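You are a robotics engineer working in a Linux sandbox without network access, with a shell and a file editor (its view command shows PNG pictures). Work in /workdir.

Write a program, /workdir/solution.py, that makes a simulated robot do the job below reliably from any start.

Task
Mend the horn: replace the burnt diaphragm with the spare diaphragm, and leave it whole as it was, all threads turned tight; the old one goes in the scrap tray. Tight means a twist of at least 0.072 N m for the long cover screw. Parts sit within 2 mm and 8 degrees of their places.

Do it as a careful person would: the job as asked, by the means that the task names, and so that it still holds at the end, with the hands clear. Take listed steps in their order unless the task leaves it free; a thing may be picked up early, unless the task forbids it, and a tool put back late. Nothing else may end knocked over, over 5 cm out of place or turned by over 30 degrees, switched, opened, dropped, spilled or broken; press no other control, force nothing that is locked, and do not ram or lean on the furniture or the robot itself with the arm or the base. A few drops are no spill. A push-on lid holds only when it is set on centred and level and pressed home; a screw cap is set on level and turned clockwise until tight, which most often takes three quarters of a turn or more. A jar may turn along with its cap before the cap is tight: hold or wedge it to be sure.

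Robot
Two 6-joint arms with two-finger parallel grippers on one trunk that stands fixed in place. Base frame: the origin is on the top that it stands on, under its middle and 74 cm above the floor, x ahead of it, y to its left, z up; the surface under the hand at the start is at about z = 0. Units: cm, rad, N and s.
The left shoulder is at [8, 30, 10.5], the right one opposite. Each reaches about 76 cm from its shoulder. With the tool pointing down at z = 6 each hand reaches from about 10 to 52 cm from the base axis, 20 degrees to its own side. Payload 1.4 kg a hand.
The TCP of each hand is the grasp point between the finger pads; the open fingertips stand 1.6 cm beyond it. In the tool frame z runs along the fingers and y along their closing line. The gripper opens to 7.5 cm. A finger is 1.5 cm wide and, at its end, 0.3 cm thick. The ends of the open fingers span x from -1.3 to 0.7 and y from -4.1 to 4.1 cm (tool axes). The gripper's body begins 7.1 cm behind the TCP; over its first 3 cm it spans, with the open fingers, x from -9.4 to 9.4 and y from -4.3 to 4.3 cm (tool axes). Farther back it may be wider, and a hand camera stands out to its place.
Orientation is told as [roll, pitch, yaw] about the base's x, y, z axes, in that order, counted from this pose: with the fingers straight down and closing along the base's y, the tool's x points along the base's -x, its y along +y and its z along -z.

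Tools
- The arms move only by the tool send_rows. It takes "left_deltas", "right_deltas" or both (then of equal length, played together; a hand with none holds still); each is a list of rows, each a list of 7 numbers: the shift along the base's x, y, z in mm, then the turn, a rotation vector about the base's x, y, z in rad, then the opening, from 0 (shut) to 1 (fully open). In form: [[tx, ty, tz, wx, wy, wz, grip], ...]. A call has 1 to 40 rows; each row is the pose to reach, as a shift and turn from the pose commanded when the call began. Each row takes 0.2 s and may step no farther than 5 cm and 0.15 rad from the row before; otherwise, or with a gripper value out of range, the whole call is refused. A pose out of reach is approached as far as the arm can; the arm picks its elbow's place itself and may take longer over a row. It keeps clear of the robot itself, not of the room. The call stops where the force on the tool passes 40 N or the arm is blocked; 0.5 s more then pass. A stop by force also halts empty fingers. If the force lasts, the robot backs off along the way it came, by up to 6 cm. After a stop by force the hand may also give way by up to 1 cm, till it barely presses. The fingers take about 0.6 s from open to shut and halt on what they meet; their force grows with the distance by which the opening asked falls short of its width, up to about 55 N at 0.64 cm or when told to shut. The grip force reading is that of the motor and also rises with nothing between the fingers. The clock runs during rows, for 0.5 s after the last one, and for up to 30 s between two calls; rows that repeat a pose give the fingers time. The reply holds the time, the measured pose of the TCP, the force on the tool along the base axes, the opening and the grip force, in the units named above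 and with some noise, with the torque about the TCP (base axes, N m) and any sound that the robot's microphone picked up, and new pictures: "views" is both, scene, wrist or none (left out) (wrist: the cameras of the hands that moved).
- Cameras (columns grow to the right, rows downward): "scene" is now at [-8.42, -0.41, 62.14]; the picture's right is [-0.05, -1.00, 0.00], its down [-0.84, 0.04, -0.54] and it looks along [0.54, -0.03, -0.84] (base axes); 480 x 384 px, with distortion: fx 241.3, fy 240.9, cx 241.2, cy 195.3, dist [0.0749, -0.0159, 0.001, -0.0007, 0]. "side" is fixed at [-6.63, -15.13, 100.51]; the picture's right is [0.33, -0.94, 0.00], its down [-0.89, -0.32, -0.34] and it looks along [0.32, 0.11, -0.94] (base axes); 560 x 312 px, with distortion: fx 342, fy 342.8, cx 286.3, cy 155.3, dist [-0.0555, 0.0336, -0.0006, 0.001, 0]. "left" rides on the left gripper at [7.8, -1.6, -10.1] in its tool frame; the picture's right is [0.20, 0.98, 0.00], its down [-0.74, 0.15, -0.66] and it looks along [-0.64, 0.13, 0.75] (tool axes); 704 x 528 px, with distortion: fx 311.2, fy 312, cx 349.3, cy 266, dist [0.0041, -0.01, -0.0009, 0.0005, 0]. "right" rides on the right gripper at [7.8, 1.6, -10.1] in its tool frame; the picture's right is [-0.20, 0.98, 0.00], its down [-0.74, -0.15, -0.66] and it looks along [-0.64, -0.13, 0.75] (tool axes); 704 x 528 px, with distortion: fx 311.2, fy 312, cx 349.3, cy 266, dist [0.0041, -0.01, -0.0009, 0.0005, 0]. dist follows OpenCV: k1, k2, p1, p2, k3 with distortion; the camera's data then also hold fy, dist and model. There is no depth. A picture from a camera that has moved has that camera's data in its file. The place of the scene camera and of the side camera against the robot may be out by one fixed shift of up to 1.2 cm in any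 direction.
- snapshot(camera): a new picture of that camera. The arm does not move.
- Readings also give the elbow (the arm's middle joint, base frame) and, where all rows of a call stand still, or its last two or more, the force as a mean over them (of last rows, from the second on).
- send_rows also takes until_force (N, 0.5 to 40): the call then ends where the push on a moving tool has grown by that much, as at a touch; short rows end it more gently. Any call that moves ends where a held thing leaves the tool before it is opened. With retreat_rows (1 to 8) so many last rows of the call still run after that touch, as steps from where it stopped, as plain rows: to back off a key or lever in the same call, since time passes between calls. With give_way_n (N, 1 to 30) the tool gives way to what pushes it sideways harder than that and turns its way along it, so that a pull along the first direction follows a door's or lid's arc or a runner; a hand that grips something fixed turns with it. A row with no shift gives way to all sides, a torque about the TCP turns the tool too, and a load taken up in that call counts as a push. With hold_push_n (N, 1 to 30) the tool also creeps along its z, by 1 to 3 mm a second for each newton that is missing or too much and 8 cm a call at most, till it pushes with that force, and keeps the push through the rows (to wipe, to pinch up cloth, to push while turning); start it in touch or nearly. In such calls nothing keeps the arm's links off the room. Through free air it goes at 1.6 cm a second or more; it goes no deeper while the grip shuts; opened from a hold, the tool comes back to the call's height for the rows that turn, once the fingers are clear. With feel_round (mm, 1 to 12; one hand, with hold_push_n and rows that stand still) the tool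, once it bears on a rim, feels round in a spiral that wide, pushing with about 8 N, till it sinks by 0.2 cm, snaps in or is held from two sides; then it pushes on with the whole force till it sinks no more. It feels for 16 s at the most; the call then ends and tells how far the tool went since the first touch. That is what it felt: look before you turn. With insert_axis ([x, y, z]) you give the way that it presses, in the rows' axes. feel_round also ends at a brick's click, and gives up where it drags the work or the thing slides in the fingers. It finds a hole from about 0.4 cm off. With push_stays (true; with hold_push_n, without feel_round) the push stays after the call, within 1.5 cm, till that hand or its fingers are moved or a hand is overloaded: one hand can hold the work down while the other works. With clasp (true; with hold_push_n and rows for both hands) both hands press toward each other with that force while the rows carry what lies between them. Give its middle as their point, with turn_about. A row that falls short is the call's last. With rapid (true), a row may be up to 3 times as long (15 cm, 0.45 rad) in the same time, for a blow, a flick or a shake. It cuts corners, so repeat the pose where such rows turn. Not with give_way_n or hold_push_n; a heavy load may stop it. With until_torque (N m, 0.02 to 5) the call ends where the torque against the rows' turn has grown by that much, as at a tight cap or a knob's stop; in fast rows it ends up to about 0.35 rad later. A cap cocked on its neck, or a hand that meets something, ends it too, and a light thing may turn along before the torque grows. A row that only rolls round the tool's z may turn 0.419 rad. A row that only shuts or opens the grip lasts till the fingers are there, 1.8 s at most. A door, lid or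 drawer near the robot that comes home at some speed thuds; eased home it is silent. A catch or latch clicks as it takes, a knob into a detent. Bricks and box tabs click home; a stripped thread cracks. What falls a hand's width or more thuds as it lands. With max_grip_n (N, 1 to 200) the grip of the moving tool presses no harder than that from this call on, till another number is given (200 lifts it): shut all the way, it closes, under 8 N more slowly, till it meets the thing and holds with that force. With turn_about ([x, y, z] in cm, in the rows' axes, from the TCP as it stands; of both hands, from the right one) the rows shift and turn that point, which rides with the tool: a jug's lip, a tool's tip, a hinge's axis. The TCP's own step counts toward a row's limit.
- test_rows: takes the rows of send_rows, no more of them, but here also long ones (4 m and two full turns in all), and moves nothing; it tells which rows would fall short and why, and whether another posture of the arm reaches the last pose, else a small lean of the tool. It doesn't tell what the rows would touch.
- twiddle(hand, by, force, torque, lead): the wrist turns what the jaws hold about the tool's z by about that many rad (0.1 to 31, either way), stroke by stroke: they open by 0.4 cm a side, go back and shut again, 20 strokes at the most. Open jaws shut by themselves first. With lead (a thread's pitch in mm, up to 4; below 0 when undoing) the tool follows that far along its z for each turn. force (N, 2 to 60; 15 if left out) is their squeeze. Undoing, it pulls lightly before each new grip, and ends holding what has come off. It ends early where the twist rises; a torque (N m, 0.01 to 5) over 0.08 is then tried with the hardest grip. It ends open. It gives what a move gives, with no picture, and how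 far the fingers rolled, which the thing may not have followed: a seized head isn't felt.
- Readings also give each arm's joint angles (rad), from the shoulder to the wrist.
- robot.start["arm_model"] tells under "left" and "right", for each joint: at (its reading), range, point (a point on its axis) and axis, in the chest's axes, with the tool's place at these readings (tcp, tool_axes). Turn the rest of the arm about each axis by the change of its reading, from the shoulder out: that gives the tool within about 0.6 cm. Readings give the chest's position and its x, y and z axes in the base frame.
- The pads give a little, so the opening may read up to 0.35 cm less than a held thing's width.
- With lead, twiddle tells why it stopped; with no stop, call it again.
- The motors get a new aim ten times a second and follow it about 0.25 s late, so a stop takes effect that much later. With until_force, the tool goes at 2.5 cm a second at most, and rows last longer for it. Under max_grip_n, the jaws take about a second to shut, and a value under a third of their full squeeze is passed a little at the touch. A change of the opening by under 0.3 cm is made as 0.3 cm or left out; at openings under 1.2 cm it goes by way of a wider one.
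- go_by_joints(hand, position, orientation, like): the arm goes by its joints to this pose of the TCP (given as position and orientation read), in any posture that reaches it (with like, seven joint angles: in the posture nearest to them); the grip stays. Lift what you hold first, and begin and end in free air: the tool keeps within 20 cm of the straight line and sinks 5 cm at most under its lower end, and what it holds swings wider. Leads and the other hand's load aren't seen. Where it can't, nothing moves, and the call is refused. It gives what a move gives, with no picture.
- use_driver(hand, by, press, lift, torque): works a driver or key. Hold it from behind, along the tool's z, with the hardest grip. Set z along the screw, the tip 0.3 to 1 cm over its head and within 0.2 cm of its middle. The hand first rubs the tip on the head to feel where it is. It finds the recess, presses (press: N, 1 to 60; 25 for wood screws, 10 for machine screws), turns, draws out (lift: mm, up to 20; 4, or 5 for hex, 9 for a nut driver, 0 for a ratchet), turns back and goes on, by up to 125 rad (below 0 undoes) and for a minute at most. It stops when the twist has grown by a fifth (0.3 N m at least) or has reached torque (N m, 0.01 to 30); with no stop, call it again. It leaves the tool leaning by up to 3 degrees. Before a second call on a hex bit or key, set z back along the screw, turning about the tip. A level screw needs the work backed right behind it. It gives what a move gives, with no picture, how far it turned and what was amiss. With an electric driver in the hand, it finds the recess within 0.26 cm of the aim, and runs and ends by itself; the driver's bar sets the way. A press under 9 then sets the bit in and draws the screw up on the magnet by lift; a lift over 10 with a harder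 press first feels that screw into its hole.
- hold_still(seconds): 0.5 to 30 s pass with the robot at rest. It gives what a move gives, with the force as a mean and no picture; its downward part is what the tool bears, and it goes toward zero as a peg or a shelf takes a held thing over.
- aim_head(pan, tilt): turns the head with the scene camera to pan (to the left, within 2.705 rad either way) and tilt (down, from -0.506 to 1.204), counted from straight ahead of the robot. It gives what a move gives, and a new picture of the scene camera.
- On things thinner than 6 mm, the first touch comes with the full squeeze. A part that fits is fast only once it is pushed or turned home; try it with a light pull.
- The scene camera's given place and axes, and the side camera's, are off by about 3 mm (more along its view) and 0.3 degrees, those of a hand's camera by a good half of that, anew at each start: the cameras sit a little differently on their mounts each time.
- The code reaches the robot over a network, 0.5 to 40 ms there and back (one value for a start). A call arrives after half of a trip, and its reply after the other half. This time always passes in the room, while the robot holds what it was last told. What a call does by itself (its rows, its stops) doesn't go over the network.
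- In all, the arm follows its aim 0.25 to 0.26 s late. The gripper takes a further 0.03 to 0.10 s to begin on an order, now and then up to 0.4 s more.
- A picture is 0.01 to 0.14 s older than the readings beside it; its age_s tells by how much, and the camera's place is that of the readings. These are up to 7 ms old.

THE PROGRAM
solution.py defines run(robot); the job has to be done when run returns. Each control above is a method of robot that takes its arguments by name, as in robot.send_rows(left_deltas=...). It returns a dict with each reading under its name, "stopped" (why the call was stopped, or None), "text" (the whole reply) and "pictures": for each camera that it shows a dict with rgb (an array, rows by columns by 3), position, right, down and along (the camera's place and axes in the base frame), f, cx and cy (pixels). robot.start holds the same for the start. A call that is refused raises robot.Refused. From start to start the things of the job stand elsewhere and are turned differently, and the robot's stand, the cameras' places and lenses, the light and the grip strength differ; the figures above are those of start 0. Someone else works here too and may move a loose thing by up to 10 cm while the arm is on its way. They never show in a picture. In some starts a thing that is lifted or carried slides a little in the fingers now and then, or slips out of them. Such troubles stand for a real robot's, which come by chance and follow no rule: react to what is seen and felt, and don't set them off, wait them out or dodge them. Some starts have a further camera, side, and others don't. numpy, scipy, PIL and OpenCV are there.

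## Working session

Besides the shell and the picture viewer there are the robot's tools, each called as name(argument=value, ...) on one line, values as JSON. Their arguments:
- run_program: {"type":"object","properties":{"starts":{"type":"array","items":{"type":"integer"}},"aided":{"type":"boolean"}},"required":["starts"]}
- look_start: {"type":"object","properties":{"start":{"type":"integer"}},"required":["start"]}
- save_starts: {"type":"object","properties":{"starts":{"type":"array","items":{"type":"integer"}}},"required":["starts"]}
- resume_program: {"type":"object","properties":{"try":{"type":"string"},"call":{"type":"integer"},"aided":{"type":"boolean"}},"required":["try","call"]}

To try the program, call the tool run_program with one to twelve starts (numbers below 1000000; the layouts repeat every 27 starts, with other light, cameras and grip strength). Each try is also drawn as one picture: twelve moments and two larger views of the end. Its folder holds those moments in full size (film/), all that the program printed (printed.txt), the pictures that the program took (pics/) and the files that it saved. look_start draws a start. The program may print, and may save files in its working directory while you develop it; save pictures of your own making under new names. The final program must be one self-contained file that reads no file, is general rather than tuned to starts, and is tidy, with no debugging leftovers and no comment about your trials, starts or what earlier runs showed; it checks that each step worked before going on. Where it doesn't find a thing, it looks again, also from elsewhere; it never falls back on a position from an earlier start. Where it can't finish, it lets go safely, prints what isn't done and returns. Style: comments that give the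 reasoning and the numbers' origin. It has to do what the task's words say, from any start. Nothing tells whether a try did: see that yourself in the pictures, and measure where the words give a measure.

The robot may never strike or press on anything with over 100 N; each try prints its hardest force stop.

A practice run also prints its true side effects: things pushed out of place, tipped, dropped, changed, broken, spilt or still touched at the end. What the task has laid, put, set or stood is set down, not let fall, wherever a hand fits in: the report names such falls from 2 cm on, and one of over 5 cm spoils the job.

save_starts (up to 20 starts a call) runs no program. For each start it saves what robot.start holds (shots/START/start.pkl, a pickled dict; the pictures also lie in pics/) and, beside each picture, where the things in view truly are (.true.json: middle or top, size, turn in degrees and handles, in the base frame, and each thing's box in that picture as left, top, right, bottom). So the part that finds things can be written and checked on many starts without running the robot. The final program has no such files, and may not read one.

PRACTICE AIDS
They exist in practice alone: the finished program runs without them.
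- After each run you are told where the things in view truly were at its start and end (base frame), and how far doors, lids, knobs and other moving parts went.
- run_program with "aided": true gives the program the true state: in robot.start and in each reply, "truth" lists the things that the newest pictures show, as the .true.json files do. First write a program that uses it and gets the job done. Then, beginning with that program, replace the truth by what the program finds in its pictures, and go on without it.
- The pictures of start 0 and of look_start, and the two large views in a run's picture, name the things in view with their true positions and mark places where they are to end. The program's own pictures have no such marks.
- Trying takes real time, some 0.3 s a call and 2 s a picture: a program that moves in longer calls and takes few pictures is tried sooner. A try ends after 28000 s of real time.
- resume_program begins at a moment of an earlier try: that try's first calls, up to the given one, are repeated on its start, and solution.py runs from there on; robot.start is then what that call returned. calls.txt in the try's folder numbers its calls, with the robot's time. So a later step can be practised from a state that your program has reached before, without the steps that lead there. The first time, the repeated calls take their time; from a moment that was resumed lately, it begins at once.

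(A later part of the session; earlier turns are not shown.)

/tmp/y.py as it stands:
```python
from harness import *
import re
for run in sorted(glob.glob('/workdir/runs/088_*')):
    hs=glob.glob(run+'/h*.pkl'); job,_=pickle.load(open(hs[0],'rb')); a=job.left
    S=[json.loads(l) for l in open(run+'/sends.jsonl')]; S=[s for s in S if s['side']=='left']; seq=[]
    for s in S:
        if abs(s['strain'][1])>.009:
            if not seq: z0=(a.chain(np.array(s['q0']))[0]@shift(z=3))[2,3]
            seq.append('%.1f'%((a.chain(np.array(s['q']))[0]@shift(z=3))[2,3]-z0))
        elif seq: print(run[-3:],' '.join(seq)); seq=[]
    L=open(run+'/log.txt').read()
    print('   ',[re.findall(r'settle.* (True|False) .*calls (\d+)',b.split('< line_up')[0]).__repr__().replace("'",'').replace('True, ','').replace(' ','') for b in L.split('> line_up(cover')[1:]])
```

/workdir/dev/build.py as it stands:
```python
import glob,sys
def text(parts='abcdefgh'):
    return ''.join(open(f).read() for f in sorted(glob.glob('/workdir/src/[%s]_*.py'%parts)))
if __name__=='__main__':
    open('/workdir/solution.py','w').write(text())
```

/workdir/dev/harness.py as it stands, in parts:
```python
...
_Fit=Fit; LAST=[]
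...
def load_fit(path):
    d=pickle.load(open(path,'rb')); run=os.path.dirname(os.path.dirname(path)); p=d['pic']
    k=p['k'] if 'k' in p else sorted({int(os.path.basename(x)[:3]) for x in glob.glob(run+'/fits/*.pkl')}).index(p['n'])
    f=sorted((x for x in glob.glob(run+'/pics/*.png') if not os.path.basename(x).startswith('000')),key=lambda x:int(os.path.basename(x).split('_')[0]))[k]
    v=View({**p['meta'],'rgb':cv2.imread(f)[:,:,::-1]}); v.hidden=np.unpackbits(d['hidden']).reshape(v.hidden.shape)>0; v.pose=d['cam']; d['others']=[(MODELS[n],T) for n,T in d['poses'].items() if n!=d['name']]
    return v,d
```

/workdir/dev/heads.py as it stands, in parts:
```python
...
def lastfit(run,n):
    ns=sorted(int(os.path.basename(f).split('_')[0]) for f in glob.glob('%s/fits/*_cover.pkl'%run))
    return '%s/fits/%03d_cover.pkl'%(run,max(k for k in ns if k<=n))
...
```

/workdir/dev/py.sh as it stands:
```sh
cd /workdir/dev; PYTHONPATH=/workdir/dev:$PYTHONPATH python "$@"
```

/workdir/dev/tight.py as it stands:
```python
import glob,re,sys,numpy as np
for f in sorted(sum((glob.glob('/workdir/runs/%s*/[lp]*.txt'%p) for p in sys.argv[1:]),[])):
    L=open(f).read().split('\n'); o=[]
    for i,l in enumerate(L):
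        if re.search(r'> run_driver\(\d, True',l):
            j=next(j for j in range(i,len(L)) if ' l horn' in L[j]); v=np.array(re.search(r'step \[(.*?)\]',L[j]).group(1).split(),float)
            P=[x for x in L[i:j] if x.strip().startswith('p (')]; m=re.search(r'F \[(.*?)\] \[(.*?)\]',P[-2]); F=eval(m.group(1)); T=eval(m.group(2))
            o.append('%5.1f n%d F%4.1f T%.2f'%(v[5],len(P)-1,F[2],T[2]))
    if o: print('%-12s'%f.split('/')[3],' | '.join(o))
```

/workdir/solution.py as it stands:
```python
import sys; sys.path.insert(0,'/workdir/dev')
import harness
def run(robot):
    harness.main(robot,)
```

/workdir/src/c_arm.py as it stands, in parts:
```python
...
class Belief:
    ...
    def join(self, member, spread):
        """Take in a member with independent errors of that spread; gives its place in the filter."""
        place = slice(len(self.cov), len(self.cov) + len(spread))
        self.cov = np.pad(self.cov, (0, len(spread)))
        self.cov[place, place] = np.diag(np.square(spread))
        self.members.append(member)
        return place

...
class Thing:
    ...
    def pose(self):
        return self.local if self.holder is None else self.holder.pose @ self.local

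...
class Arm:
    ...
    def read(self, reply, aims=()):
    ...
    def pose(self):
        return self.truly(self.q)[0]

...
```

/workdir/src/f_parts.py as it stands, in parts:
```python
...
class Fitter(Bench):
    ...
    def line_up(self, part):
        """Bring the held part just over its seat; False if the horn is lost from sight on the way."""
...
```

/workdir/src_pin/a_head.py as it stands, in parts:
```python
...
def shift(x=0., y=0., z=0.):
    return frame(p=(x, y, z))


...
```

```bash
cd /workdir && cp -r src src_bak10 && grep -H 'sits(.*False' runs/089_*/log.txt | cut -c10-140; sed -i "s#glob.glob('/workdir/runs/085_\*')+glob.glob('/workdir/runs/07\[15\]_\*')#glob.glob('/workdir/runs/%s_*'%sys.argv[1])#" /tmp/y.py; cat > dev/hov.py <<'E'
from heads import *
import harness,re
for run in sorted(glob.glob('/workdir/runs/%s_*'%sys.argv[1])):
    if not glob.glob(run+'/pics/*'): continue
    L=open(run+'/log.txt').read().split('\n'); i=[k for k,l in enumerate(L) if '> line_up(cover' in l]
    if not i: continue
    j=next(k for k in range(i[0],len(L)) if '< line_up True' in L[k]); n=int(L[j-1].split()[1])
    v,d=load_fit(lastfit(run,n)); T=d['fit']; H=d['poses']['horn']; out=''
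    for k,at in enumerate(BOLTS):
        g=T@shift(*at,LUG); F=harness._Fit(v,SCREW_HEAD,g,np.diag(np.square([.05,.05,.01,.001,.001,.001])),[(SHELL,T)])
        if F.share>.6 and F.count>40: out+=' k%d %.1f'%(k,np.linalg.norm(10*((inv(H)@F.pose@shift(z=-3))[:2,3]-at)))
    print(run[-3:],(gap(H@shift(z=PLATE),T)*[10,10,10,57,57,57]).round(1),out,re.findall(r'settle.* (T|F)\w+ at.*calls (\d+)','\n'.join(L[i[0]:j])).__repr__().replace("'",'').replace(', ',''))
E
bash dev/py.sh /workdir/dev/hov.py 089;  bash dev/py.sh /workdir/dev/askew.py 089 | cut -c1-200; python dev/tight.py 089 2>&1 | tail -13 | cut -c1-200
```

```text
start312/log.txt:  = sits(ring) False [ 0.  -1.5  0.7  0.3  0.2  0.1]
start313/log.txt:  = sits(ring) False [-0.2  0.6  1.3  2.1  0.2 -0.1]
start315/log.txt:  = sits(ring) False [ 0.1 -1.6  0.5  0.1  0.1 -0.2]
start318/log.txt:  = sits(spare diaphragm) False [-0.7  0.1  1.   2.6  1.1  1.1]
310 [0.3 0.4 9.8 0.1 0.6 0.2]  k1 0.3 k2 0.6 [(T3)]
311 [-0.  -0.3  9.6 -0.6 -0.3 -0.3]  k1 0.5 k2 0.5 [(T6)(T3)]
312 [-0.2 -0.1  9.9  0.2  0.3 -0. ]  k1 0.6 k2 0.5 [(T4)]
313 [ 0.1  0.6 10.1  0.6  0.2  0.2]  k1 0.2 k2 0.5 [(T2)]
314 [-0.8  0.  11.8  0.2  0.5  0.1]  k2 0.0 [(T1)]
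315 [ 0.3 -0.2  9.1 -0.7 -0.2 -0.2]  k1 0.4 k2 0.3 [(T5)(F10)(T7)]
316 [-0.2 -0.1  9.3  0.4  0.3  0. ]  k1 0.3 k2 0.9 [(T2)]
317 [ 0.6  0.4  9.1 -0.1  0.3  0.3]  k1 0.5 k2 0.1 [(T3)]
318 [-0.3  0.5 11.   0.2 -0.1 -0.1]  k1 0.1 k2 0.6 [(T5)]
319 [ 0.   0.6 10.7  0.1  0.2  0. ]  k1 0.3 k2 0.7 [(T7)]
320 [ 0.6  0.6 10.4  0.2  0.2  0.4]  k1 0.5 k2 0.4 [(T1)]
321 [-0.1  0.6 12.3  0.3  0.  -0.1]  k1 0.2 k2 0.4 [(F10)(T7)]
089_start310   0.0 n6 F15.3 T0.07 |  -0.0 n6 F13.9 T0.25 |   0.0 n6 F14.3 T0.19
089_start311  -0.0 n6 F12.4 T0.03 |  -0.0 n7 F13.1 T0.13 |  -0.1 n6 F15.0 T0.10
089_start312  -0.1 n6 F12.5 T0.08 |  -0.0 n7 F13.6 T0.06 |  -0.1 n6 F14.9 T0.08
089_start313  -0.2 n7 F15.1 T0.12 |  -0.1 n6 F12.7 T0.14 |  -0.1 n6 F15.1 T0.05
089_start314  -0.0 n6 F12.0 T0.12 |  -0.1 n6 F14.1 T0.11 |  -0.1 n7 F13.4 T0.10
089_start315  -0.1 n6 F13.1 T0.20 |  -0.0 n6 F14.7 T0.11 |  -0.1 n6 F14.5 T0.02
089_start316  -0.0 n6 F13.5 T0.00 |  -0.0 n6 F13.5 T0.10 |  -0.1 n7 F13.1 T0.13
089_start317  -0.0 n7 F13.7 T0.14 |  -0.1 n7 F12.3 T0.17 |  -0.0 n6 F12.1 T0.12
089_start318   0.0 n6 F14.5 T0.09 |   0.0 n6 F14.9 T0.09 |   0.0 n6 F13.1 T0.06
089_start319  -0.0 n6 F12.7 T0.11 |   0.0 n6 F15.1 T0.07 |  -0.1 n6 F14.1 T0.01
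089_start320  -0.1 n6 F11.0 T0.09 |  -0.0 n6 F16.0 T0.10 |  -0.2 n6 F12.8 T0.11
089_start321   0.0 n7 F11.9 T0.14 |  -0.0 n6 F13.5 T0.14 |  -0.1 n6 F15.7 T0.14
```

```bash
cd /workdir && python dev/build.py && awk 'length>120' solution.py; python -m pyflakes solution.py 2>&1 | head -5; wc -l solution.py; cp solution.py solution_090.py
```

```text
python3.13: No module named pyflakes
2243 solution.py
```

run_program(starts=[322,323,324,325,326,327,328,329,330,331,332,333])

```text
start 322: the program ran to its end; ended at 850 s after 530 calls; force stops 0; side effects: none; picture: runs/090_start322/film.png
truly, at the start (base frame, cm): spare diaphragm middle [24.2, -13.8, 0.8], turned 41.0 degrees; blue driver cover middle [38.2, -10.0, 9.8], turned -90.0 degrees; scrap top [38.8, 18.0, 0.4], turned -90.0 degrees; scrap tray middle [38.8, 18.0, 1.5], turned -90.0 degrees; pink packing pad middle [28.3, -28.0, 0.4], turned -90.0 degrees; cross screwdriver middle [45.1, -44.9, 10.1], turned 24.0 degrees; way bar (green end pushed in: it drives in; red: o middle [37.2, -47.7, 10.8], slid to -0.5 (shut -0.5, open 0.5); tool block middle [41.3, -46.5, 3.5], turned 24.0 degrees; electric cross screwdriver middle [37.4, -48.1, 15.9], turned 24.0 degrees; electric cross screwdriver shaft middle [37.4, -48.2, 5.5], turned to 0.1 degrees (shut 0.0, open 360.0); spirit bottle middle [23.3, -38.0, 4.1], turned -91.0 degrees; speaker horn middle [37.8, -10.0, 4.2], turned -90.0 degrees; leaflet middle [64.0, -19.6, 13.3], turned -92.0 degrees; screw block middle [26.8, 6.0, 1.3], turned -90.0 degrees
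truly, at the end (base frame, cm): spare diaphragm middle [37.5, -10.1, 8.6], turned -94.0 degrees; blue driver cover middle [37.9, -10.0, 9.8], turned -93.0 degrees; long cover screw middle [41.6, -10.3, 9.0], turned 143.0 degrees; long cover screw middle [35.6, -6.4, 9.0], turned 1.0 degrees; long cover screw middle [35.3, -13.5, 9.0], turned -14.0 degrees; burnt diaphragm middle [39.1, 17.9, 1.2], turned -57.0 degrees; scrap top [38.9, 18.0, 0.4], turned -90.0 degrees; spirit bottle middle [23.3, -38.0, 4.1], turned -91.0 degrees; electric cross screwdriver middle [37.3, -48.6, 15.9], turned 23.0 degrees; pink packing pad middle [28.3, -28.0, 0.4], turned -90.0 degrees; way bar (green end pushed in: it drives in; red: o middle [37.5, -48.9, 10.8], slid to 0.5 (shut -0.5, open 0.5); cross screwdriver middle [45.1, -44.9, 10.1], turned 24.0 degrees; electric cross screwdriver shaft middle [37.4, -48.3, 5.5], turned to 8309.9 degrees (shut 0.0, open 360.0); scrap tray middle [38.9, 18.0, 1.5], turned -90.0 degrees; speaker horn middle [37.5, -10.1, 4.2], turned -93.0 degrees; tool block middle [41.3, -46.5, 3.5], turned 24.0 degrees
truly, parts that move: way bar (green end pushed in: it drives in; red: o slides from -5 (shut) to 5 (open) mm: -5 at the start, -5 to 5 on the way, 5 at the end; electric cross screwdriver shaft turns from 0 (shut) to 360 (open) degrees: 0.1 at the start, 0.1 to 14582 on the way, 8309.9 at the end

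start 323: the program ran to its end; ended at 801 s after 553 calls; force stops 0; side effects: none; picture: runs/090_start323/film.png
truly, at the start (base frame, cm): spare diaphragm middle [19.4, -14.2, 0.8], turned -134.0 degrees; blue driver cover middle [33.2, -5.0, 9.8], turned -90.0 degrees; scrap top [33.8, 23.0, 0.4], turned -90.0 degrees; cross screwdriver middle [41.0, -39.8, 10.1], turned 2.0 degrees; way bar (green end pushed in: it drives in; red: o middle [32.6, -39.5, 10.8], slid to -0.5 (shut -0.5, open 0.5); scrap tray middle [33.8, 23.0, 1.5], turned -90.0 degrees; electric cross screwdriver middle [32.7, -40.0, 15.9], turned 2.0 degrees; tool block middle [36.8, -40.0, 3.5], turned 2.0 degrees; pink packing pad middle [23.3, -23.0, 0.4], turned -90.0 degrees; spirit bottle middle [18.3, -33.0, 4.1], turned -91.0 degrees; speaker horn middle [32.8, -5.0, 4.2], turned -90.0 degrees; screw block middle [21.8, 11.0, 1.3], turned -90.0 degrees; leaflet middle [57.7, -7.3, 13.3], turned -74.0 degrees
truly, at the end (base frame, cm): spare diaphragm middle [32.7, -5.1, 8.6], turned -89.0 degrees; blue driver cover middle [33.1, -5.1, 9.8], turned -91.0 degrees; long cover screw middle [36.8, -5.1, 9.0], turned -18.0 degrees; long cover screw middle [30.6, -1.5, 9.0], turned 95.0 degrees; long cover screw middle [30.6, -8.6, 9.0], turned 118.0 degrees; burnt diaphragm middle [34.3, 23.0, 1.2], turned -49.0 degrees; scrap top [33.8, 23.0, 0.4], turned -90.0 degrees; electric cross screwdriver middle [32.8, -40.3, 15.9], turned 3.0 degrees; way bar (green end pushed in: it drives in; red: o middle [32.7, -40.7, 10.8], slid to 0.5 (shut -0.5, open 0.5); spirit bottle middle [18.3, -33.0, 4.1], turned -91.0 degrees; cross screwdriver middle [41.0,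 -39.8, 10.1], turned 2.0 degrees; electric cross screwdriver shaft middle [32.6, -40.1, 5.5], turned to 7688.0 degrees (shut 0.0, open 360.0); pink packing pad middle [23.3, -23.0, 0.4], turned -90.0 degrees; tool block middle [36.8, -40.0, 3.5], turned 2.0 degrees; scrap tray middle [33.8, 23.0, 1.5], turned -90.0 degrees; screw block middle [21.8, 11.0, 1.3], turned -90.0 degrees
truly, parts that move: way bar (green end pushed in: it drives in; red: o slides from -5 (shut) to 5 (open) mm: -5 at the start, -5 to 5 on the way, 5 at the end; electric cross screwdriver shaft turns from 0 (shut) to 360 (open) degrees: 0.1 at the start, 0.1 to 13568.7 on the way, 7688 at the end

start 324: the program ran to its end; ended at 758 s after 490 calls; force stops 0; side effects: none; picture: runs/090_start324/film.png
truly, at the start (base frame, cm): spare diaphragm middle [18.2, -11.6, 0.8], turned 173.0 degrees; blue driver cover middle [38.2, -10.0, 9.8], turned -90.0 degrees; scrap top [38.8, 18.0, 0.4], turned -90.0 degrees; way bar (green end pushed in: it drives in; red: o middle [43.6, -42.7, 10.8], slid to -0.5 (shut -0.5, open 0.5); electric cross screwdriver middle [43.6, -43.1, 15.9], turned -13.0 degrees; electric cross screwdriver shaft middle [43.5, -43.2, 5.5], turned to 0.1 degrees (shut 0.0, open 360.0); scrap tray middle [38.8, 18.0, 1.5], turned -90.0 degrees; pink packing pad middle [28.3, -28.0, 0.4], turned -90.0 degrees; tool block middle [47.6, -44.2, 3.5], turned -13.0 degrees; cross screwdriver middle [51.6, -45.1, 10.1], turned -13.0 degrees; spirit bottle middle [23.3, -38.0, 4.1], turned -91.0 degrees; speaker horn middle [37.8, -10.0, 4.2], turned -90.0 degrees; leaflet middle [58.5, -14.1, 13.3], turned -89.0 degrees; screw block middle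 [26.8, 6.0, 1.3], turned -90.0 degrees
truly, at the end (base frame, cm): spare diaphragm middle [37.8, -10.0, 8.6], turned -90.0 degrees; blue driver cover middle [38.3, -10.1, 9.8], turned -90.0 degrees; long cover screw middle [41.9, -10.0, 9.0], turned 164.0 degrees; long cover screw middle [35.7, -6.5, 9.0], turned -174.0 degrees; long cover screw middle [35.7, -13.6, 9.0], turned -101.0 degrees; burnt diaphragm middle [39.2, 18.2, 1.2], turned -57.0 degrees; scrap top [38.8, 18.0, 0.4], turned -90.0 degrees; spirit bottle middle [23.3, -38.0, 4.1], turned -91.0 degrees; electric cross screwdriver middle [43.6, -43.5, 15.9], turned -12.0 degrees; pink packing pad middle [28.3, -28.0, 0.4], turned -90.0 degrees; way bar (green end pushed in: it drives in; red: o middle [43.4, -43.9, 10.8], slid to 0.5 (shut -0.5, open 0.5); electric cross screwdriver shaft middle [43.5, -43.3, 5.5], turned to 8200.6 degrees (shut 0.0, open 360.0); scrap tray middle [38.8, 18.0, 1.5], turned -90.0 degrees; speaker horn middle [37.8, -10.0, 4.2], turned -90.0 degrees; cross screwdriver middle [51.6, -45.2, 10.1], turned -13.0 degrees; screw block middle [26.8, 6.0, 1.3], turned -90.0 degrees
truly, parts that move: way bar (green end pushed in: it drives in; red: o slides from -5 (shut) to 5 (open) mm: -5 at the start, -5 to 5 on the way, 5 at the end; electric cross screwdriver shaft turns from 0 (shut) to 360 (open) degrees: 0.1 at the start, 0.1 to 14183.6 on the way, 8200.6 at the end

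start 325: the program ran to its end; ended at 848 s after 544 calls; force stops 0; side effects: none; picture: runs/090_start325/film.png
truly, at the start (base frame, cm): spare diaphragm middle [18.3, -1.4, 0.8], turned -55.0 degrees; blue driver cover middle [33.2, -5.0, 9.8], turned -90.0 degrees; scrap top [33.8, 23.0, 0.4], turned -90.0 degrees; way bar (green end pushed in: it drives in; red: o middle [36.8, -36.1, 10.8], slid to -0.5 (shut -0.5, open 0.5); electric cross screwdriver middle [36.6, -36.3, 15.9], turned -66.0 degrees; electric cross screwdriver shaft middle [36.2, -36.4, 5.5], turned to 0.1 degrees (shut 0.0, open 360.0); tool block middle [39.6, -38.9, 3.5], turned -37.0 degrees; scrap tray middle [33.8, 23.0, 1.5], turned -90.0 degrees; pink packing pad middle [23.3, -23.0, 0.4], turned -90.0 degrees; spirit bottle middle [18.3, -33.0, 4.1], turned -91.0 degrees; screw block middle [21.8, 11.0, 1.3], turned -90.0 degrees; speaker horn middle [32.8, -5.0, 4.2], turned -90.0 degrees; leaflet middle [55.0, -6.4, 13.3], turned -89.0 degrees
truly, at the end (base frame, cm): spare diaphragm middle [32.7, -5.0, 8.6], turned -90.0 degrees; blue driver cover middle [33.2, -5.1, 9.8], turned -90.0 degrees; long cover screw middle [36.8, -5.1, 9.0], turned -153.0 degrees; long cover screw middle [30.7, -1.5, 9.0], turned 64.0 degrees; long cover screw middle [30.6, -8.6, 9.0], turned 37.0 degrees; burnt diaphragm middle [33.5, 22.7, 1.2], turned -54.0 degrees; scrap top [33.8, 23.0, 0.4], turned -90.0 degrees; electric cross screwdriver middle [36.4, -36.5, 15.9], turned -66.0 degrees; way bar (green end pushed in: it drives in; red: o middle [35.9, -36.6, 10.9], slid to 0.5 (shut -0.5, open 0.5); spirit bottle middle [18.3, -33.0, 4.1], turned -91.0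 degrees; electric cross screwdriver shaft middle [36.2, -36.3, 5.5], turned to 8826.9 degrees (shut 0.0, open 360.0); cross screwdriver middle [43.0, -41.5, 10.1], turned -37.0 degrees; pink packing pad middle [23.3, -23.0, 0.4], turned -90.0 degrees; tool block middle [39.6, -38.9, 3.5], turned -37.0 degrees; scrap tray middle [33.8, 23.0, 1.5], turned -90.0 degrees; screw block middle [21.8, 11.0, 1.3], turned -90.0 degrees
truly, parts that move: way bar (green end pushed in: it drives in; red: o slides from -5 (shut) to 5 (open) mm: -5 at the start, -5 to 5 on the way, 5 at the end; electric cross screwdriver shaft turns from 0 (shut) to 360 (open) degrees: 0.1 at the start, 0.1 to 14721.9 on the way, 8826.9 at the end

start 326: the program ran to its end; ended at 867 s after 596 calls; force stops 0; side effects: none; picture: runs/090_start326/film.png
truly, at the start (base frame, cm): spare diaphragm middle [28.2, -25.3, 1.4], turned 131.0 degrees; blue driver cover middle [38.2, -10.0, 9.8], turned -90.0 degrees; scrap top [38.8, 18.0, 0.4], turned -90.0 degrees; pink packing pad middle [32.9, -26.0, 0.4], turned -109.0 degrees; way bar (green end pushed in: it drives in; red: o middle [41.6, -44.1, 10.8], slid to -0.5 (shut -0.5, open 0.5); scrap tray middle [38.8, 18.0, 1.5], turned -90.0 degrees; electric cross screwdriver middle [41.5, -44.6, 15.9], turned -13.0 degrees; electric cross screwdriver shaft middle [41.4, -44.6, 5.5], turned to 0.1 degrees (shut 0.0, open 360.0); tool block middle [45.5, -45.6, 3.5], turned -13.0 degrees; cross screwdriver middle [49.5, -46.6, 10.1], turned -13.0 degrees; spirit bottle middle [23.3, -38.0, 4.1], turned -91.0 degrees; speaker horn middle [37.8, -10.0, 4.2], turned -90.0 degrees; leaflet middle [60.9, -10.5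, 13.3], turned -90.0 degrees; screw block middle [26.8, 6.0, 1.3], turned -90.0 degrees
truly, at the end (base frame, cm): spare diaphragm middle [37.4, -10.1, 8.6], turned -90.0 degrees; blue driver cover middle [37.9, -10.2, 9.8], turned -90.0 degrees; long cover screw middle [41.5, -10.2, 9.0], turned 118.0 degrees; long cover screw middle [35.4, -6.6, 9.0], turned -86.0 degrees; long cover screw middle [35.3, -13.7, 9.0], turned -68.0 degrees; burnt diaphragm middle [39.3, 18.0, 1.2], turned -56.0 degrees; scrap top [38.8, 18.0, 0.4], turned -90.0 degrees; spirit bottle middle [23.3, -38.0, 4.1], turned -91.0 degrees; electric cross screwdriver middle [41.5, -44.9, 15.9], turned -13.0 degrees; way bar (green end pushed in: it drives in; red: o middle [41.4, -45.3, 10.8], slid to 0.5 (shut -0.5, open 0.5); pink packing pad middle [32.9, -26.1, 0.4], turned -109.0 degrees; electric cross screwdriver shaft middle [41.4, -44.7, 5.5], turned to 7481.0 degrees (shut 0.0, open 360.0); scrap tray middle [38.8, 18.0, 1.5], turned -90.0 degrees; cross screwdriver middle [49.6, -46.6, 10.1], turned -13.0 degrees; speaker horn middle [37.4, -10.2, 4.2], turned -90.0 degrees; screw block middle [26.8, 6.0, 1.3], turned -90.0 degrees
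truly, parts that move: way bar (green end pushed in: it drives in; red: o slides from -5 (shut) to 5 (open) mm: -5 at the start, -5 to 5 on the way, 5 at the end; electric cross screwdriver shaft turns from 0 (shut) to 360 (open) degrees: 0.1 at the start, 0.1 to 13423.3 on the way, 7481 at the end

start 327: the program ran to its end; ended at 810 s after 522 calls; force stops 0; side effects: none; picture: runs/090_start327/film.png
truly, at the start (base frame, cm): spare diaphragm middle [44.2, -12.4, 0.8], turned 105.0 degrees; blue driver cover middle [33.2, -15.0, 9.8], turned -90.0 degrees; scrap top [33.8, 13.0, 0.4], turned -90.0 degrees; cross screwdriver middle [43.8, -44.3, 10.1], turned 4.0 degrees; way bar (green end pushed in: it drives in; red: o middle [35.4, -44.3, 10.8], slid to -0.5 (shut -0.5, open 0.5); electric cross screwdriver middle [35.5, -44.8, 15.9], turned 4.0 degrees; electric cross screwdriver shaft middle [35.4, -44.9, 5.5], turned to 0.1 degrees (shut 0.0, open 360.0); tool block middle [39.7, -44.6, 3.5], turned 4.0 degrees; speaker horn middle [32.8, -15.0, 4.2], turned -90.0 degrees; scrap tray middle [33.8, 13.0, 1.5], turned -90.0 degrees; pink packing pad middle [23.3, -33.0, 0.4], turned -90.0 degrees; leaflet middle [61.4, -22.2, 13.3], turned -88.0 degrees; spirit bottle middle [18.3, -43.0, 4.1], turned -91.0 degrees; screw block middle [21.8, 1.0, 1.3], turned -90.0 degrees
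truly, at the end (base frame, cm): spare diaphragm middle [32.7, -15.0, 8.6], turned -91.0 degrees; blue driver cover middle [33.2, -15.1, 9.8], turned -90.0 degrees; long cover screw middle [36.8, -15.1, 9.0], turned 97.0 degrees; long cover screw middle [30.7, -11.5, 9.0], turned 38.0 degrees; burnt diaphragm middle [34.2, 13.0, 1.2], turned -62.0 degrees; scrap top [34.0, 12.9, 0.4], turned -90.0 degrees; electric cross screwdriver middle [35.4, -45.1, 15.9], turned 4.0 degrees; way bar (green end pushed in: it drives in; red: o middle [35.4, -45.5, 10.8], slid to 0.5 (shut -0.5, open 0.5); pink packing pad middle [23.3, -33.0, 0.4], turned -90.0 degrees; spirit bottle middle [18.3, -43.0, 4.1], turned -91.0 degrees; cross screwdriver middle [43.7, -44.3, 10.1], turned 4.0 degrees; electric cross screwdriver shaft middle [35.4, -44.9, 5.5], turned to 8094.2 degrees (shut 0.0, open 360.0); speaker horn middle [32.7, -15.0, 4.2], turned -90.0 degrees; tool block middle [39.6, -44.6, 3.5], turned 4.0 degrees; scrap tray middle [34.0, 12.9, 1.5], turned -90.0 degrees; screw block middle [21.8, 1.0, 1.3], turned -90.0 degrees
truly, parts that move: way bar (green end pushed in: it drives in; red: o slides from -5 (shut) to 5 (open) mm: -5 at the start, -5 to 5 on the way, 5 at the end; electric cross screwdriver shaft turns from 0 (shut) to 360 (open) degrees: 0.1 at the start, 0.1 to 13970 on the way, 8094.2 at the end

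start 328: the program ran to its end; ended at 897 s after 579 calls; force stops 0; side effects: none; picture: runs/090_start328/film.png
truly, at the start (base frame, cm): spare diaphragm middle [14.6, -21.0, 0.8], turned 101.0 degrees; blue driver cover middle [28.2, -15.0, 9.8], turned -90.0 degrees; long cover screw middle [31.9, -15.0, 9.0], turned -90.0 degrees; scrap top [28.8, 13.0, 0.4], turned -90.0 degrees; leaflet middle [51.2, -16.9, 13.3], turned -97.0 degrees; speaker horn middle [27.8, -15.0, 4.2], turned -90.0 degrees; scrap tray middle [28.8, 13.0, 1.5], turned -90.0 degrees; cross screwdriver middle [42.1, -45.2, 10.1], turned -4.0 degrees; tool block middle [38.0, -44.9, 3.5], turned -4.0 degrees; pink packing pad middle [18.3, -33.0, 0.4], turned -90.0 degrees; spirit bottle middle [13.3, -43.0, 4.1], turned -91.0 degrees; screw block middle [16.8, 1.0, 1.3], turned -90.0 degrees
truly, at the end (base frame, cm): spare diaphragm middle [27.7, -15.0, 8.6], turned -92.0 degrees; blue driver cover middle [28.2, -15.1, 9.8], turned -90.0 degrees; long cover screw middle [31.8, -15.1, 9.0], turned 176.0 degrees; long cover screw middle [25.7, -11.5, 9.0], turned -157.0 degrees; long cover screw middle [25.6, -18.6, 9.0], turned 136.0 degrees; burnt diaphragm middle [28.8, 13.0, 1.2], turned -64.0 degrees; scrap top [28.8, 13.0, 0.4], turned -90.0 degrees; electric cross screwdriver middle [34.0, -45.0, 15.9], turned -3.0 degrees; way bar (green end pushed in: it drives in; red: o middle [33.9, -45.4, 10.8], slid to 0.5 (shut -0.5, open 0.5); pink packing pad middle [18.3, -33.0, 0.4], turned -90.0 degrees; electric cross screwdriver shaft middle [33.8, -44.7, 5.5], turned to 8700.1 degrees (shut 0.0, open 360.0); cross screwdriver middle [42.1, -45.2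, 10.1], turned -3.0 degrees; speaker horn middle [27.7, -15.1, 4.2], turned -91.0 degrees; spirit bottle middle [13.3, -43.0, 4.1], turned -91.0 degrees; tool block middle [38.0, -44.9, 3.5], turned -3.0 degrees; scrap tray middle [28.8, 13.0, 1.5], turned -90.0 degrees
truly, parts that move: way bar (green end pushed in: it drives in; red: o slides from -5 (shut) to 5 (open) mm: -5 at the start, -5 to 5 on the way, 5 at the end; electric cross screwdriver shaft turns from 0 (shut) to 360 (open) degrees: 0.1 at the start, 0.1 to 14594.3 on the way, 8700.1 at the end

start 329: the program ran to its end; ended at 820 s after 526 calls; force stops 0; side effects: none; picture: runs/090_start329/film.png
truly, at the start (base frame, cm): spare diaphragm middle [40.4, -26.7, 0.8], turned 146.0 degrees; blue driver cover middle [38.2, -10.0, 9.8], turned -90.0 degrees; scrap top [38.8, 18.0, 0.4], turned -90.0 degrees; cross screwdriver middle [41.0, -39.4, 10.1], turned 13.0 degrees; way bar (green end pushed in: it drives in; red: o middle [32.8, -40.7, 10.8], slid to -0.5 (shut -0.5, open 0.5); tool block middle [37.0, -40.3, 3.5], turned 13.0 degrees; electric cross screwdriver middle [32.9, -41.1, 15.9], turned 13.0 degrees; electric cross screwdriver shaft middle [32.9, -41.2, 5.5], turned to 0.1 degrees (shut 0.0, open 360.0); scrap tray middle [38.8, 18.0, 1.5], turned -90.0 degrees; pink packing pad middle [28.3, -28.0, 0.4], turned -90.0 degrees; spirit bottle middle [23.3, -38.0, 4.1], turned -91.0 degrees; speaker horn middle [37.8, -10.0, 4.2], turned -90.0 degrees; leaflet middle [63.5, -15.4, 13.3], turned -95.0 degrees; screw block middle [26.8, 6.0, 1.3], turned -90.0 degrees
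truly, at the end (base frame, cm): spare diaphragm middle [37.7, -10.1, 8.6], turned -89.0 degrees; blue driver cover middle [38.1, -10.1, 9.8], turned -90.0 degrees; long cover screw middle [41.8, -10.1, 9.0], turned 130.0 degrees; long cover screw middle [35.7, -6.5, 9.0], turned 152.0 degrees; long cover screw middle [35.6, -13.6, 9.0], turned 177.0 degrees; burnt diaphragm middle [39.1, 18.3, 1.2], turned -56.0 degrees; scrap top [38.9, 18.0, 0.4], turned -90.0 degrees; electric cross screwdriver middle [32.9, -41.5, 15.9], turned 14.0 degrees; way bar (green end pushed in: it drives in; red: o middle [33.0, -41.9, 10.8], slid to 0.5 (shut -0.5, open 0.5); cross screwdriver middle [41.0, -39.4, 10.1], turned 13.0 degrees; spirit bottle middle [23.3, -38.0, 4.1], turned -91.0 degrees; electric cross screwdriver shaft middle [32.8, -41.3, 5.5], turned to 7938.0 degrees (shut 0.0, open 360.0); pink packing pad middle [28.3, -28.0, 0.4], turned -90.0 degrees; tool block middle [37.0, -40.3, 3.5], turned 13.0 degrees; scrap tray middle [38.9, 18.0, 1.5], turned -90.0 degrees; speaker horn middle [37.7, -10.1, 4.2], turned -91.0 degrees
truly, parts that move: way bar (green end pushed in: it drives in; red: o slides from -5 (shut) to 5 (open) mm: -5 at the start, -5 to 5 on the way, 5 at the end; electric cross screwdriver shaft turns from 0 (shut) to 360 (open) degrees: 0.1 at the start, 0.1 to 13824 on the way, 7938 at the end

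start 330: the program ran to its end; ended at 828 s after 519 calls; force stops 0; side effects: none; picture: runs/090_start330/film.png
truly, at the start (base frame, cm): spare diaphragm middle [25.5, -8.3, 0.8], turned 79.0 degrees; blue driver cover middle [38.2, -10.0, 9.8], turned -90.0 degrees; long cover screw middle [41.9, -10.0, 9.0], turned -90.0 degrees; long cover screw middle [35.8, -13.6, 9.0], turned -90.0 degrees; scrap top [38.8, 18.0, 0.4], turned -90.0 degrees; speaker horn middle [37.8, -10.0, 4.2], turned -90.0 degrees; way bar (green end pushed in: it drives in; red: o middle [42.6, -36.1, 10.8], slid to -0.5 (shut -0.5, open 0.5); scrap tray middle [38.8, 18.0, 1.5], turned -90.0 degrees; electric cross screwdriver middle [42.8, -36.5, 15.9], turned 26.0 degrees; cross screwdriver middle [50.3, -33.0, 10.1], turned 26.0 degrees; electric cross screwdriver shaft middle [42.8, -36.6, 5.5], turned to 0.1 degrees (shut 0.0, open 360.0); pink packing pad middle [28.3, -28.0, 0.4], turned -90.0 degrees; tool block middle [46.6, -34.8, 3.5], turned 26.0 degrees; spirit bottle middle [23.3, -38.0, 4.1], turned -91.0 degrees; screw block middle [26.8, 6.0, 1.3], turned -90.0 degrees; leaflet middle [66.8, -1.6, 13.3], turned -91.0 degrees
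truly, at the end (base frame, cm): spare diaphragm middle [37.7, -10.0, 8.6], turned -90.0 degrees; blue driver cover middle [38.1, -10.0, 9.8], turned -90.0 degrees; long cover screw middle [41.8, -10.1, 9.0], turned 16.0 degrees; long cover screw middle [35.7, -6.4, 9.0], turned -47.0 degrees; long cover screw middle [35.6, -13.5, 9.0], turned 79.0 degrees; burnt diaphragm middle [38.8, 18.2, 1.2], turned -56.0 degrees; scrap top [38.8, 18.0, 0.4], turned -90.0 degrees; electric cross screwdriver middle [42.8, -37.0, 15.9], turned 27.0 degrees; spirit bottle middle [23.3, -38.0, 4.1], turned -91.0 degrees; way bar (green end pushed in: it drives in; red: o middle [43.0, -37.3, 10.8], slid to 0.5 (shut -0.5, open 0.5); pink packing pad middle [28.3, -28.0, 0.4], turned -90.0 degrees; electric cross screwdriver shaft middle [42.8, -36.7, 5.5], turned to 8983.9 degrees (shut 0.0, open 360.0); cross screwdriver middle [50.3, -33.0, 10.1], turned 26.0 degrees; scrap tray middle [38.8, 18.0, 1.5], turned -90.0 degrees; tool block middle [46.6, -34.8, 3.5], turned 26.0 degrees; speaker horn middle [37.7, -10.0, 4.2], turned -91.0 degrees
truly, parts that move: way bar (green end pushed in: it drives in; red: o slides from -5 (shut) to 5 (open) mm: -5 at the start, -5 to 5 on the way, 5 at the end; electric cross screwdriver shaft turns from 0 (shut) to 360 (open) degrees: 0.1 at the start, 0.1 to 14898.3 on the way, 8983.9 at the end

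start 331: the program ran to its end; ended at 799 s after 510 calls; force stops 0; side effects: none; picture: runs/090_start331/film.png
truly, at the start (base frame, cm): spare diaphragm middle [21.9, -14.8, 1.3], turned -164.0 degrees; blue driver cover middle [38.2, -10.0, 9.8], turned -90.0 degrees; scrap top [38.8, 18.0, 0.4], turned -90.0 degrees; electric cross screwdriver middle [44.3, -40.4, 15.9], turned 1.0 degrees; electric cross screwdriver shaft middle [44.2, -40.5, 5.5], turned to 0.1 degrees (shut 0.0, open 360.0); scrap tray middle [38.8, 18.0, 1.5], turned -90.0 degrees; tool block middle [48.5, -40.5, 3.5], turned 1.0 degrees; cross screwdriver middle [52.6, -40.4, 10.1], turned 1.0 degrees; spirit bottle middle [23.3, -38.0, 4.1], turned -91.0 degrees; speaker horn middle [37.8, -10.0, 4.2], turned -90.0 degrees; pink packing pad middle [19.3, -20.4, 0.4], turned -83.0 degrees; leaflet middle [62.8, -12.4, 13.3], turned -99.0 degrees; screw block middle [26.8, 6.0, 1.3], turned -90.0 degrees
truly, at the end (base frame, cm): spare diaphragm middle [37.8, -10.0, 8.6], turned -90.0 degrees; blue driver cover middle [38.1, -10.0, 9.8], turned -91.0 degrees; long cover screw middle [41.8, -10.1, 9.0], turned -9.0 degrees; long cover screw middle [35.7, -6.5, 9.0], turned -59.0 degrees; long cover screw middle [35.7, -13.6, 9.0], turned -67.0 degrees; burnt diaphragm middle [38.8, 18.2, 1.2], turned -58.0 degrees; scrap top [38.8, 18.0, 0.4], turned -90.0 degrees; spirit bottle middle [23.3, -38.0, 4.1], turned -91.0 degrees; electric cross screwdriver middle [44.4, -40.7, 15.9], turned 2.0 degrees; way bar (green end pushed in: it drives in; red: o middle [44.3, -41.1, 10.8], slid to 0.5 (shut -0.5, open 0.5); pink packing pad middle [19.3, -20.3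, 0.4], turned -83.0 degrees; electric cross screwdriver shaft middle [44.2, -40.5, 5.5], turned to 8446.0 degrees (shut 0.0, open 360.0); scrap tray middle [38.8, 18.0, 1.5], turned -90.0 degrees; cross screwdriver middle [52.6, -40.4, 10.1], turned 1.0 degrees; speaker horn middle [37.7, -10.0, 4.2], turned -90.0 degrees; tool block middle [48.4, -40.5, 3.5], turned 1.0 degrees
truly, parts that move: electric cross screwdriver shaft turns from 0 (shut) to 360 (open) degrees: 0.1 at the start, 0.1 to 14311.2 on the way, 8446 at the end; way bar (green end pushed in: it drives in; red: o slides from -5 (shut) to 5 (open) mm: -5 at the start, -5 to 5 on the way, 5 at the end

start 332: the program ran to its end; ended at 809 s after 536 calls; force stops 0; side effects: none; picture: runs/090_start332/film.png
truly, at the start (base frame, cm): spare diaphragm middle [13.0, -17.1, 0.8], turned 150.0 degrees; blue driver cover middle [33.2, -10.0, 9.8], turned -90.0 degrees; long cover screw middle [36.9, -10.0, 9.0], turned -90.0 degrees; scrap top [33.8, 18.0, 0.4], turned -90.0 degrees; way bar (green end pushed in: it drives in; red: o middle [38.1, -37.8, 10.8], slid to -0.5 (shut -0.5, open 0.5); speaker horn middle [32.8, -10.0, 4.2], turned -90.0 degrees; scrap tray middle [33.8, 18.0, 1.5], turned -90.0 degrees; electric cross screwdriver middle [38.1, -38.2, 15.9], turned -3.0 degrees; electric cross screwdriver shaft middle [38.0, -38.3, 5.5], turned to 0.1 degrees (shut 0.0, open 360.0); cross screwdriver middle [46.3, -38.9, 10.1], turned -3.0 degrees; tool block middle [42.2, -38.6, 3.5], turned -3.0 degrees; pink packing pad middle [23.3, -28.0, 0.4], turned -90.0 degrees; leaflet middle [56.2, -8.6, 13.3], turned -96.0 degrees; spirit bottle middle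 [18.3, -38.0, 4.1], turned -91.0 degrees; screw block middle [21.8, 6.0, 1.3], turned -90.0 degrees
truly, at the end (base frame, cm): spare diaphragm middle [32.6, -10.0, 8.6], turned -93.0 degrees; blue driver cover middle [33.1, -10.1, 9.8], turned -92.0 degrees; long cover screw middle [36.7, -10.2, 9.0], turned -132.0 degrees; long cover screw middle [30.6, -6.5, 9.0], turned 55.0 degrees; long cover screw middle [30.5, -13.6, 9.0], turned 131.0 degrees; burnt diaphragm middle [34.2, 17.8, 1.2], turned -57.0 degrees; scrap top [34.0, 17.9, 0.4], turned -90.0 degrees; electric cross screwdriver middle [38.1, -38.6, 15.9], turned -2.0 degrees; way bar (green end pushed in: it drives in; red: o middle [38.0, -39.0, 10.8], slid to 0.5 (shut -0.5, open 0.5); spirit bottle middle [18.3, -38.0, 4.1], turned -91.0 degrees; pink packing pad middle [23.3, -28.0, 0.4], turned -90.0 degrees; electric cross screwdriver shaft middle [38.0, -38.4, 5.5], turned to 8553.1 degrees (shut 0.0, open 360.0); cross screwdriver middle [46.3, -38.9, 10.1], turned -3.0 degrees; scrap tray middle [34.0, 17.9, 1.5], turned -90.0 degrees; tool block middle [42.2, -38.6, 3.5], turned -3.0 degrees; speaker horn middle [32.6, -10.1, 4.2], turned -91.0 degrees
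truly, parts that move: way bar (green end pushed in: it drives in; red: o slides from -5 (shut) to 5 (open) mm: -5 at the start, -5 to 5 on the way, 5 at the end; electric cross screwdriver shaft turns from 0 (shut) to 360 (open) degrees: 0.1 at the start, 0.1 to 14444.6 on the way, 8553.1 at the end

start 333: the program ran to its end; ended at 886 s after 495 calls; force stops 1, the hardest at 40 N; side effects: hn scrap was pushed out of place; hn burnt was dropped, not set down; picture: runs/090_start333/film.png
truly, at the start (base frame, cm): spare diaphragm middle [40.1, -13.5, 0.8], turned -74.0 degrees; blue driver cover middle [28.2, -10.0, 9.8], turned -90.0 degrees; scrap top [28.8, 18.0, 0.4], turned -90.0 degrees; cross screwdriver middle [32.8, -46.6, 10.1], turned -29.0 degrees; scrap tray middle [28.8, 18.0, 1.5], turned -90.0 degrees; electric cross screwdriver middle [25.7, -42.5, 15.9], turned -29.0 degrees; tool block middle [29.2, -44.6, 3.5], turned -29.0 degrees; leaflet middle [57.0, -12.4, 13.3], turned -87.0 degrees; speaker horn middle [27.8, -10.0, 4.2], turned -90.0 degrees; pink packing pad middle [18.3, -28.0, 0.4], turned -90.0 degrees; spirit bottle middle [13.3, -38.0, 4.1], turned -91.0 degrees; screw block middle [16.8, 6.0, 1.3], turned -90.0 degrees
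truly, at the end (base frame, cm): spare diaphragm middle [38.6, 1.8, 0.8], turned -69.0 degrees; clamping ring middle [41.0, 41.2, 0.5], turned -15.0 degrees; blue driver cover middle [13.0, -8.2, 2.0], turned -109.0 degrees; burnt diaphragm middle [37.1, 1.6, 2.2], turned -26.0 degrees; scrap top [36.2, 32.8, 0.4], turned -14.0 degrees; electric cross screwdriver middle [25.6, -42.8, 15.9], turned -28.0 degrees; way bar (green end pushed in: it drives in; red: o middle [25.8, -42.3, 10.9], slid to -0.5 (shut -0.5, open 0.5); cross screwdriver middle [32.8, -46.6, 10.1], turned -29.0 degrees; spirit bottle middle [13.3, -38.0, 4.1], turned -91.0 degrees; pink packing pad middle [18.3, -28.0, 0.4], turned -90.0 degrees; scrap tray middle [36.2, 32.8, 1.5], turned -14.0 degrees; tool block middle [29.2, -44.6, 3.5], turned -29.0 degrees; speaker horn middle [27.8, -10.0, 4.2], turned -90.0 degrees; screw block middle [16.8, 6.0, 1.3], turned -90.0 degrees; leaflet middle [57.3, -12.3, 13.3], turned -87.0 degrees
truly, parts that move: way bar (green end pushed in: it drives in; red: o slides from -5 (shut) to 5 (open) mm: -5 at the start, -5 to -5 on the way, -5 at the end; electric cross screwdriver shaft turns from 0 (shut) to 360 (open) degrees: 0.1 at the start, 0.1 to 12203.4 on the way, 12203.4 at the end
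the ring slipped out of the left hand; looking for it
the burnt diaphragm slipped out of the left hand; looking for it
Stopped: the burnt diaphragm can not be seen well. Not done: lay the burnt diaphragm in the scrap tray; put in the spare diaphragm; put in the ring; put on the cover; set the driver to drive in; tighten the cover screws; put the driver back; set the horn straight; take the hands away
```

```bash
cd /workdir && ls && ls runs | tail -15 && ls runs/090_start333 && cat runs/090_start333/printed.txt && cmp solution.py solution_090.py && wc -l src/*.py
```

```text
dev
pics
rings
runs
shots
solution.py
solution_072.py
solution_090.py
src
src_bak1
src_bak10
src_bak2
src_bak3
src_bak4
src_bak5
src_bak6
src_bak7
src_bak8
src_bak9
src_old
src_pin
start0
v
089_start319
089_start320
089_start321
090_start322
090_start323
090_start324
090_start325
090_start326
090_start327
090_start328
090_start329
090_start330
090_start331
090_start332
090_start333
calls.txt
film
film.png
pics
printed.txt
solution.py
the ring slipped out of the left hand; looking for it
the burnt diaphragm slipped out of the left hand; looking for it
Stopped: the burnt diaphragm can not be seen well. Not done: lay the burnt diaphragm in the scrap tray; put in the spare diaphragm; put in the ring; put on the cover; set the driver to drive in; tighten the cover screws; put the driver back; set the horn straight; take the hands away
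    88 src/a_head.py
   505 src/b_vision.py
   460 src/c_arm.py
    67 src/d_models.py
   309 src/e_bench.py
   400 src/f_parts.py
   397 src/g_job.py
    17 src/h_run.py
  2243 total
```

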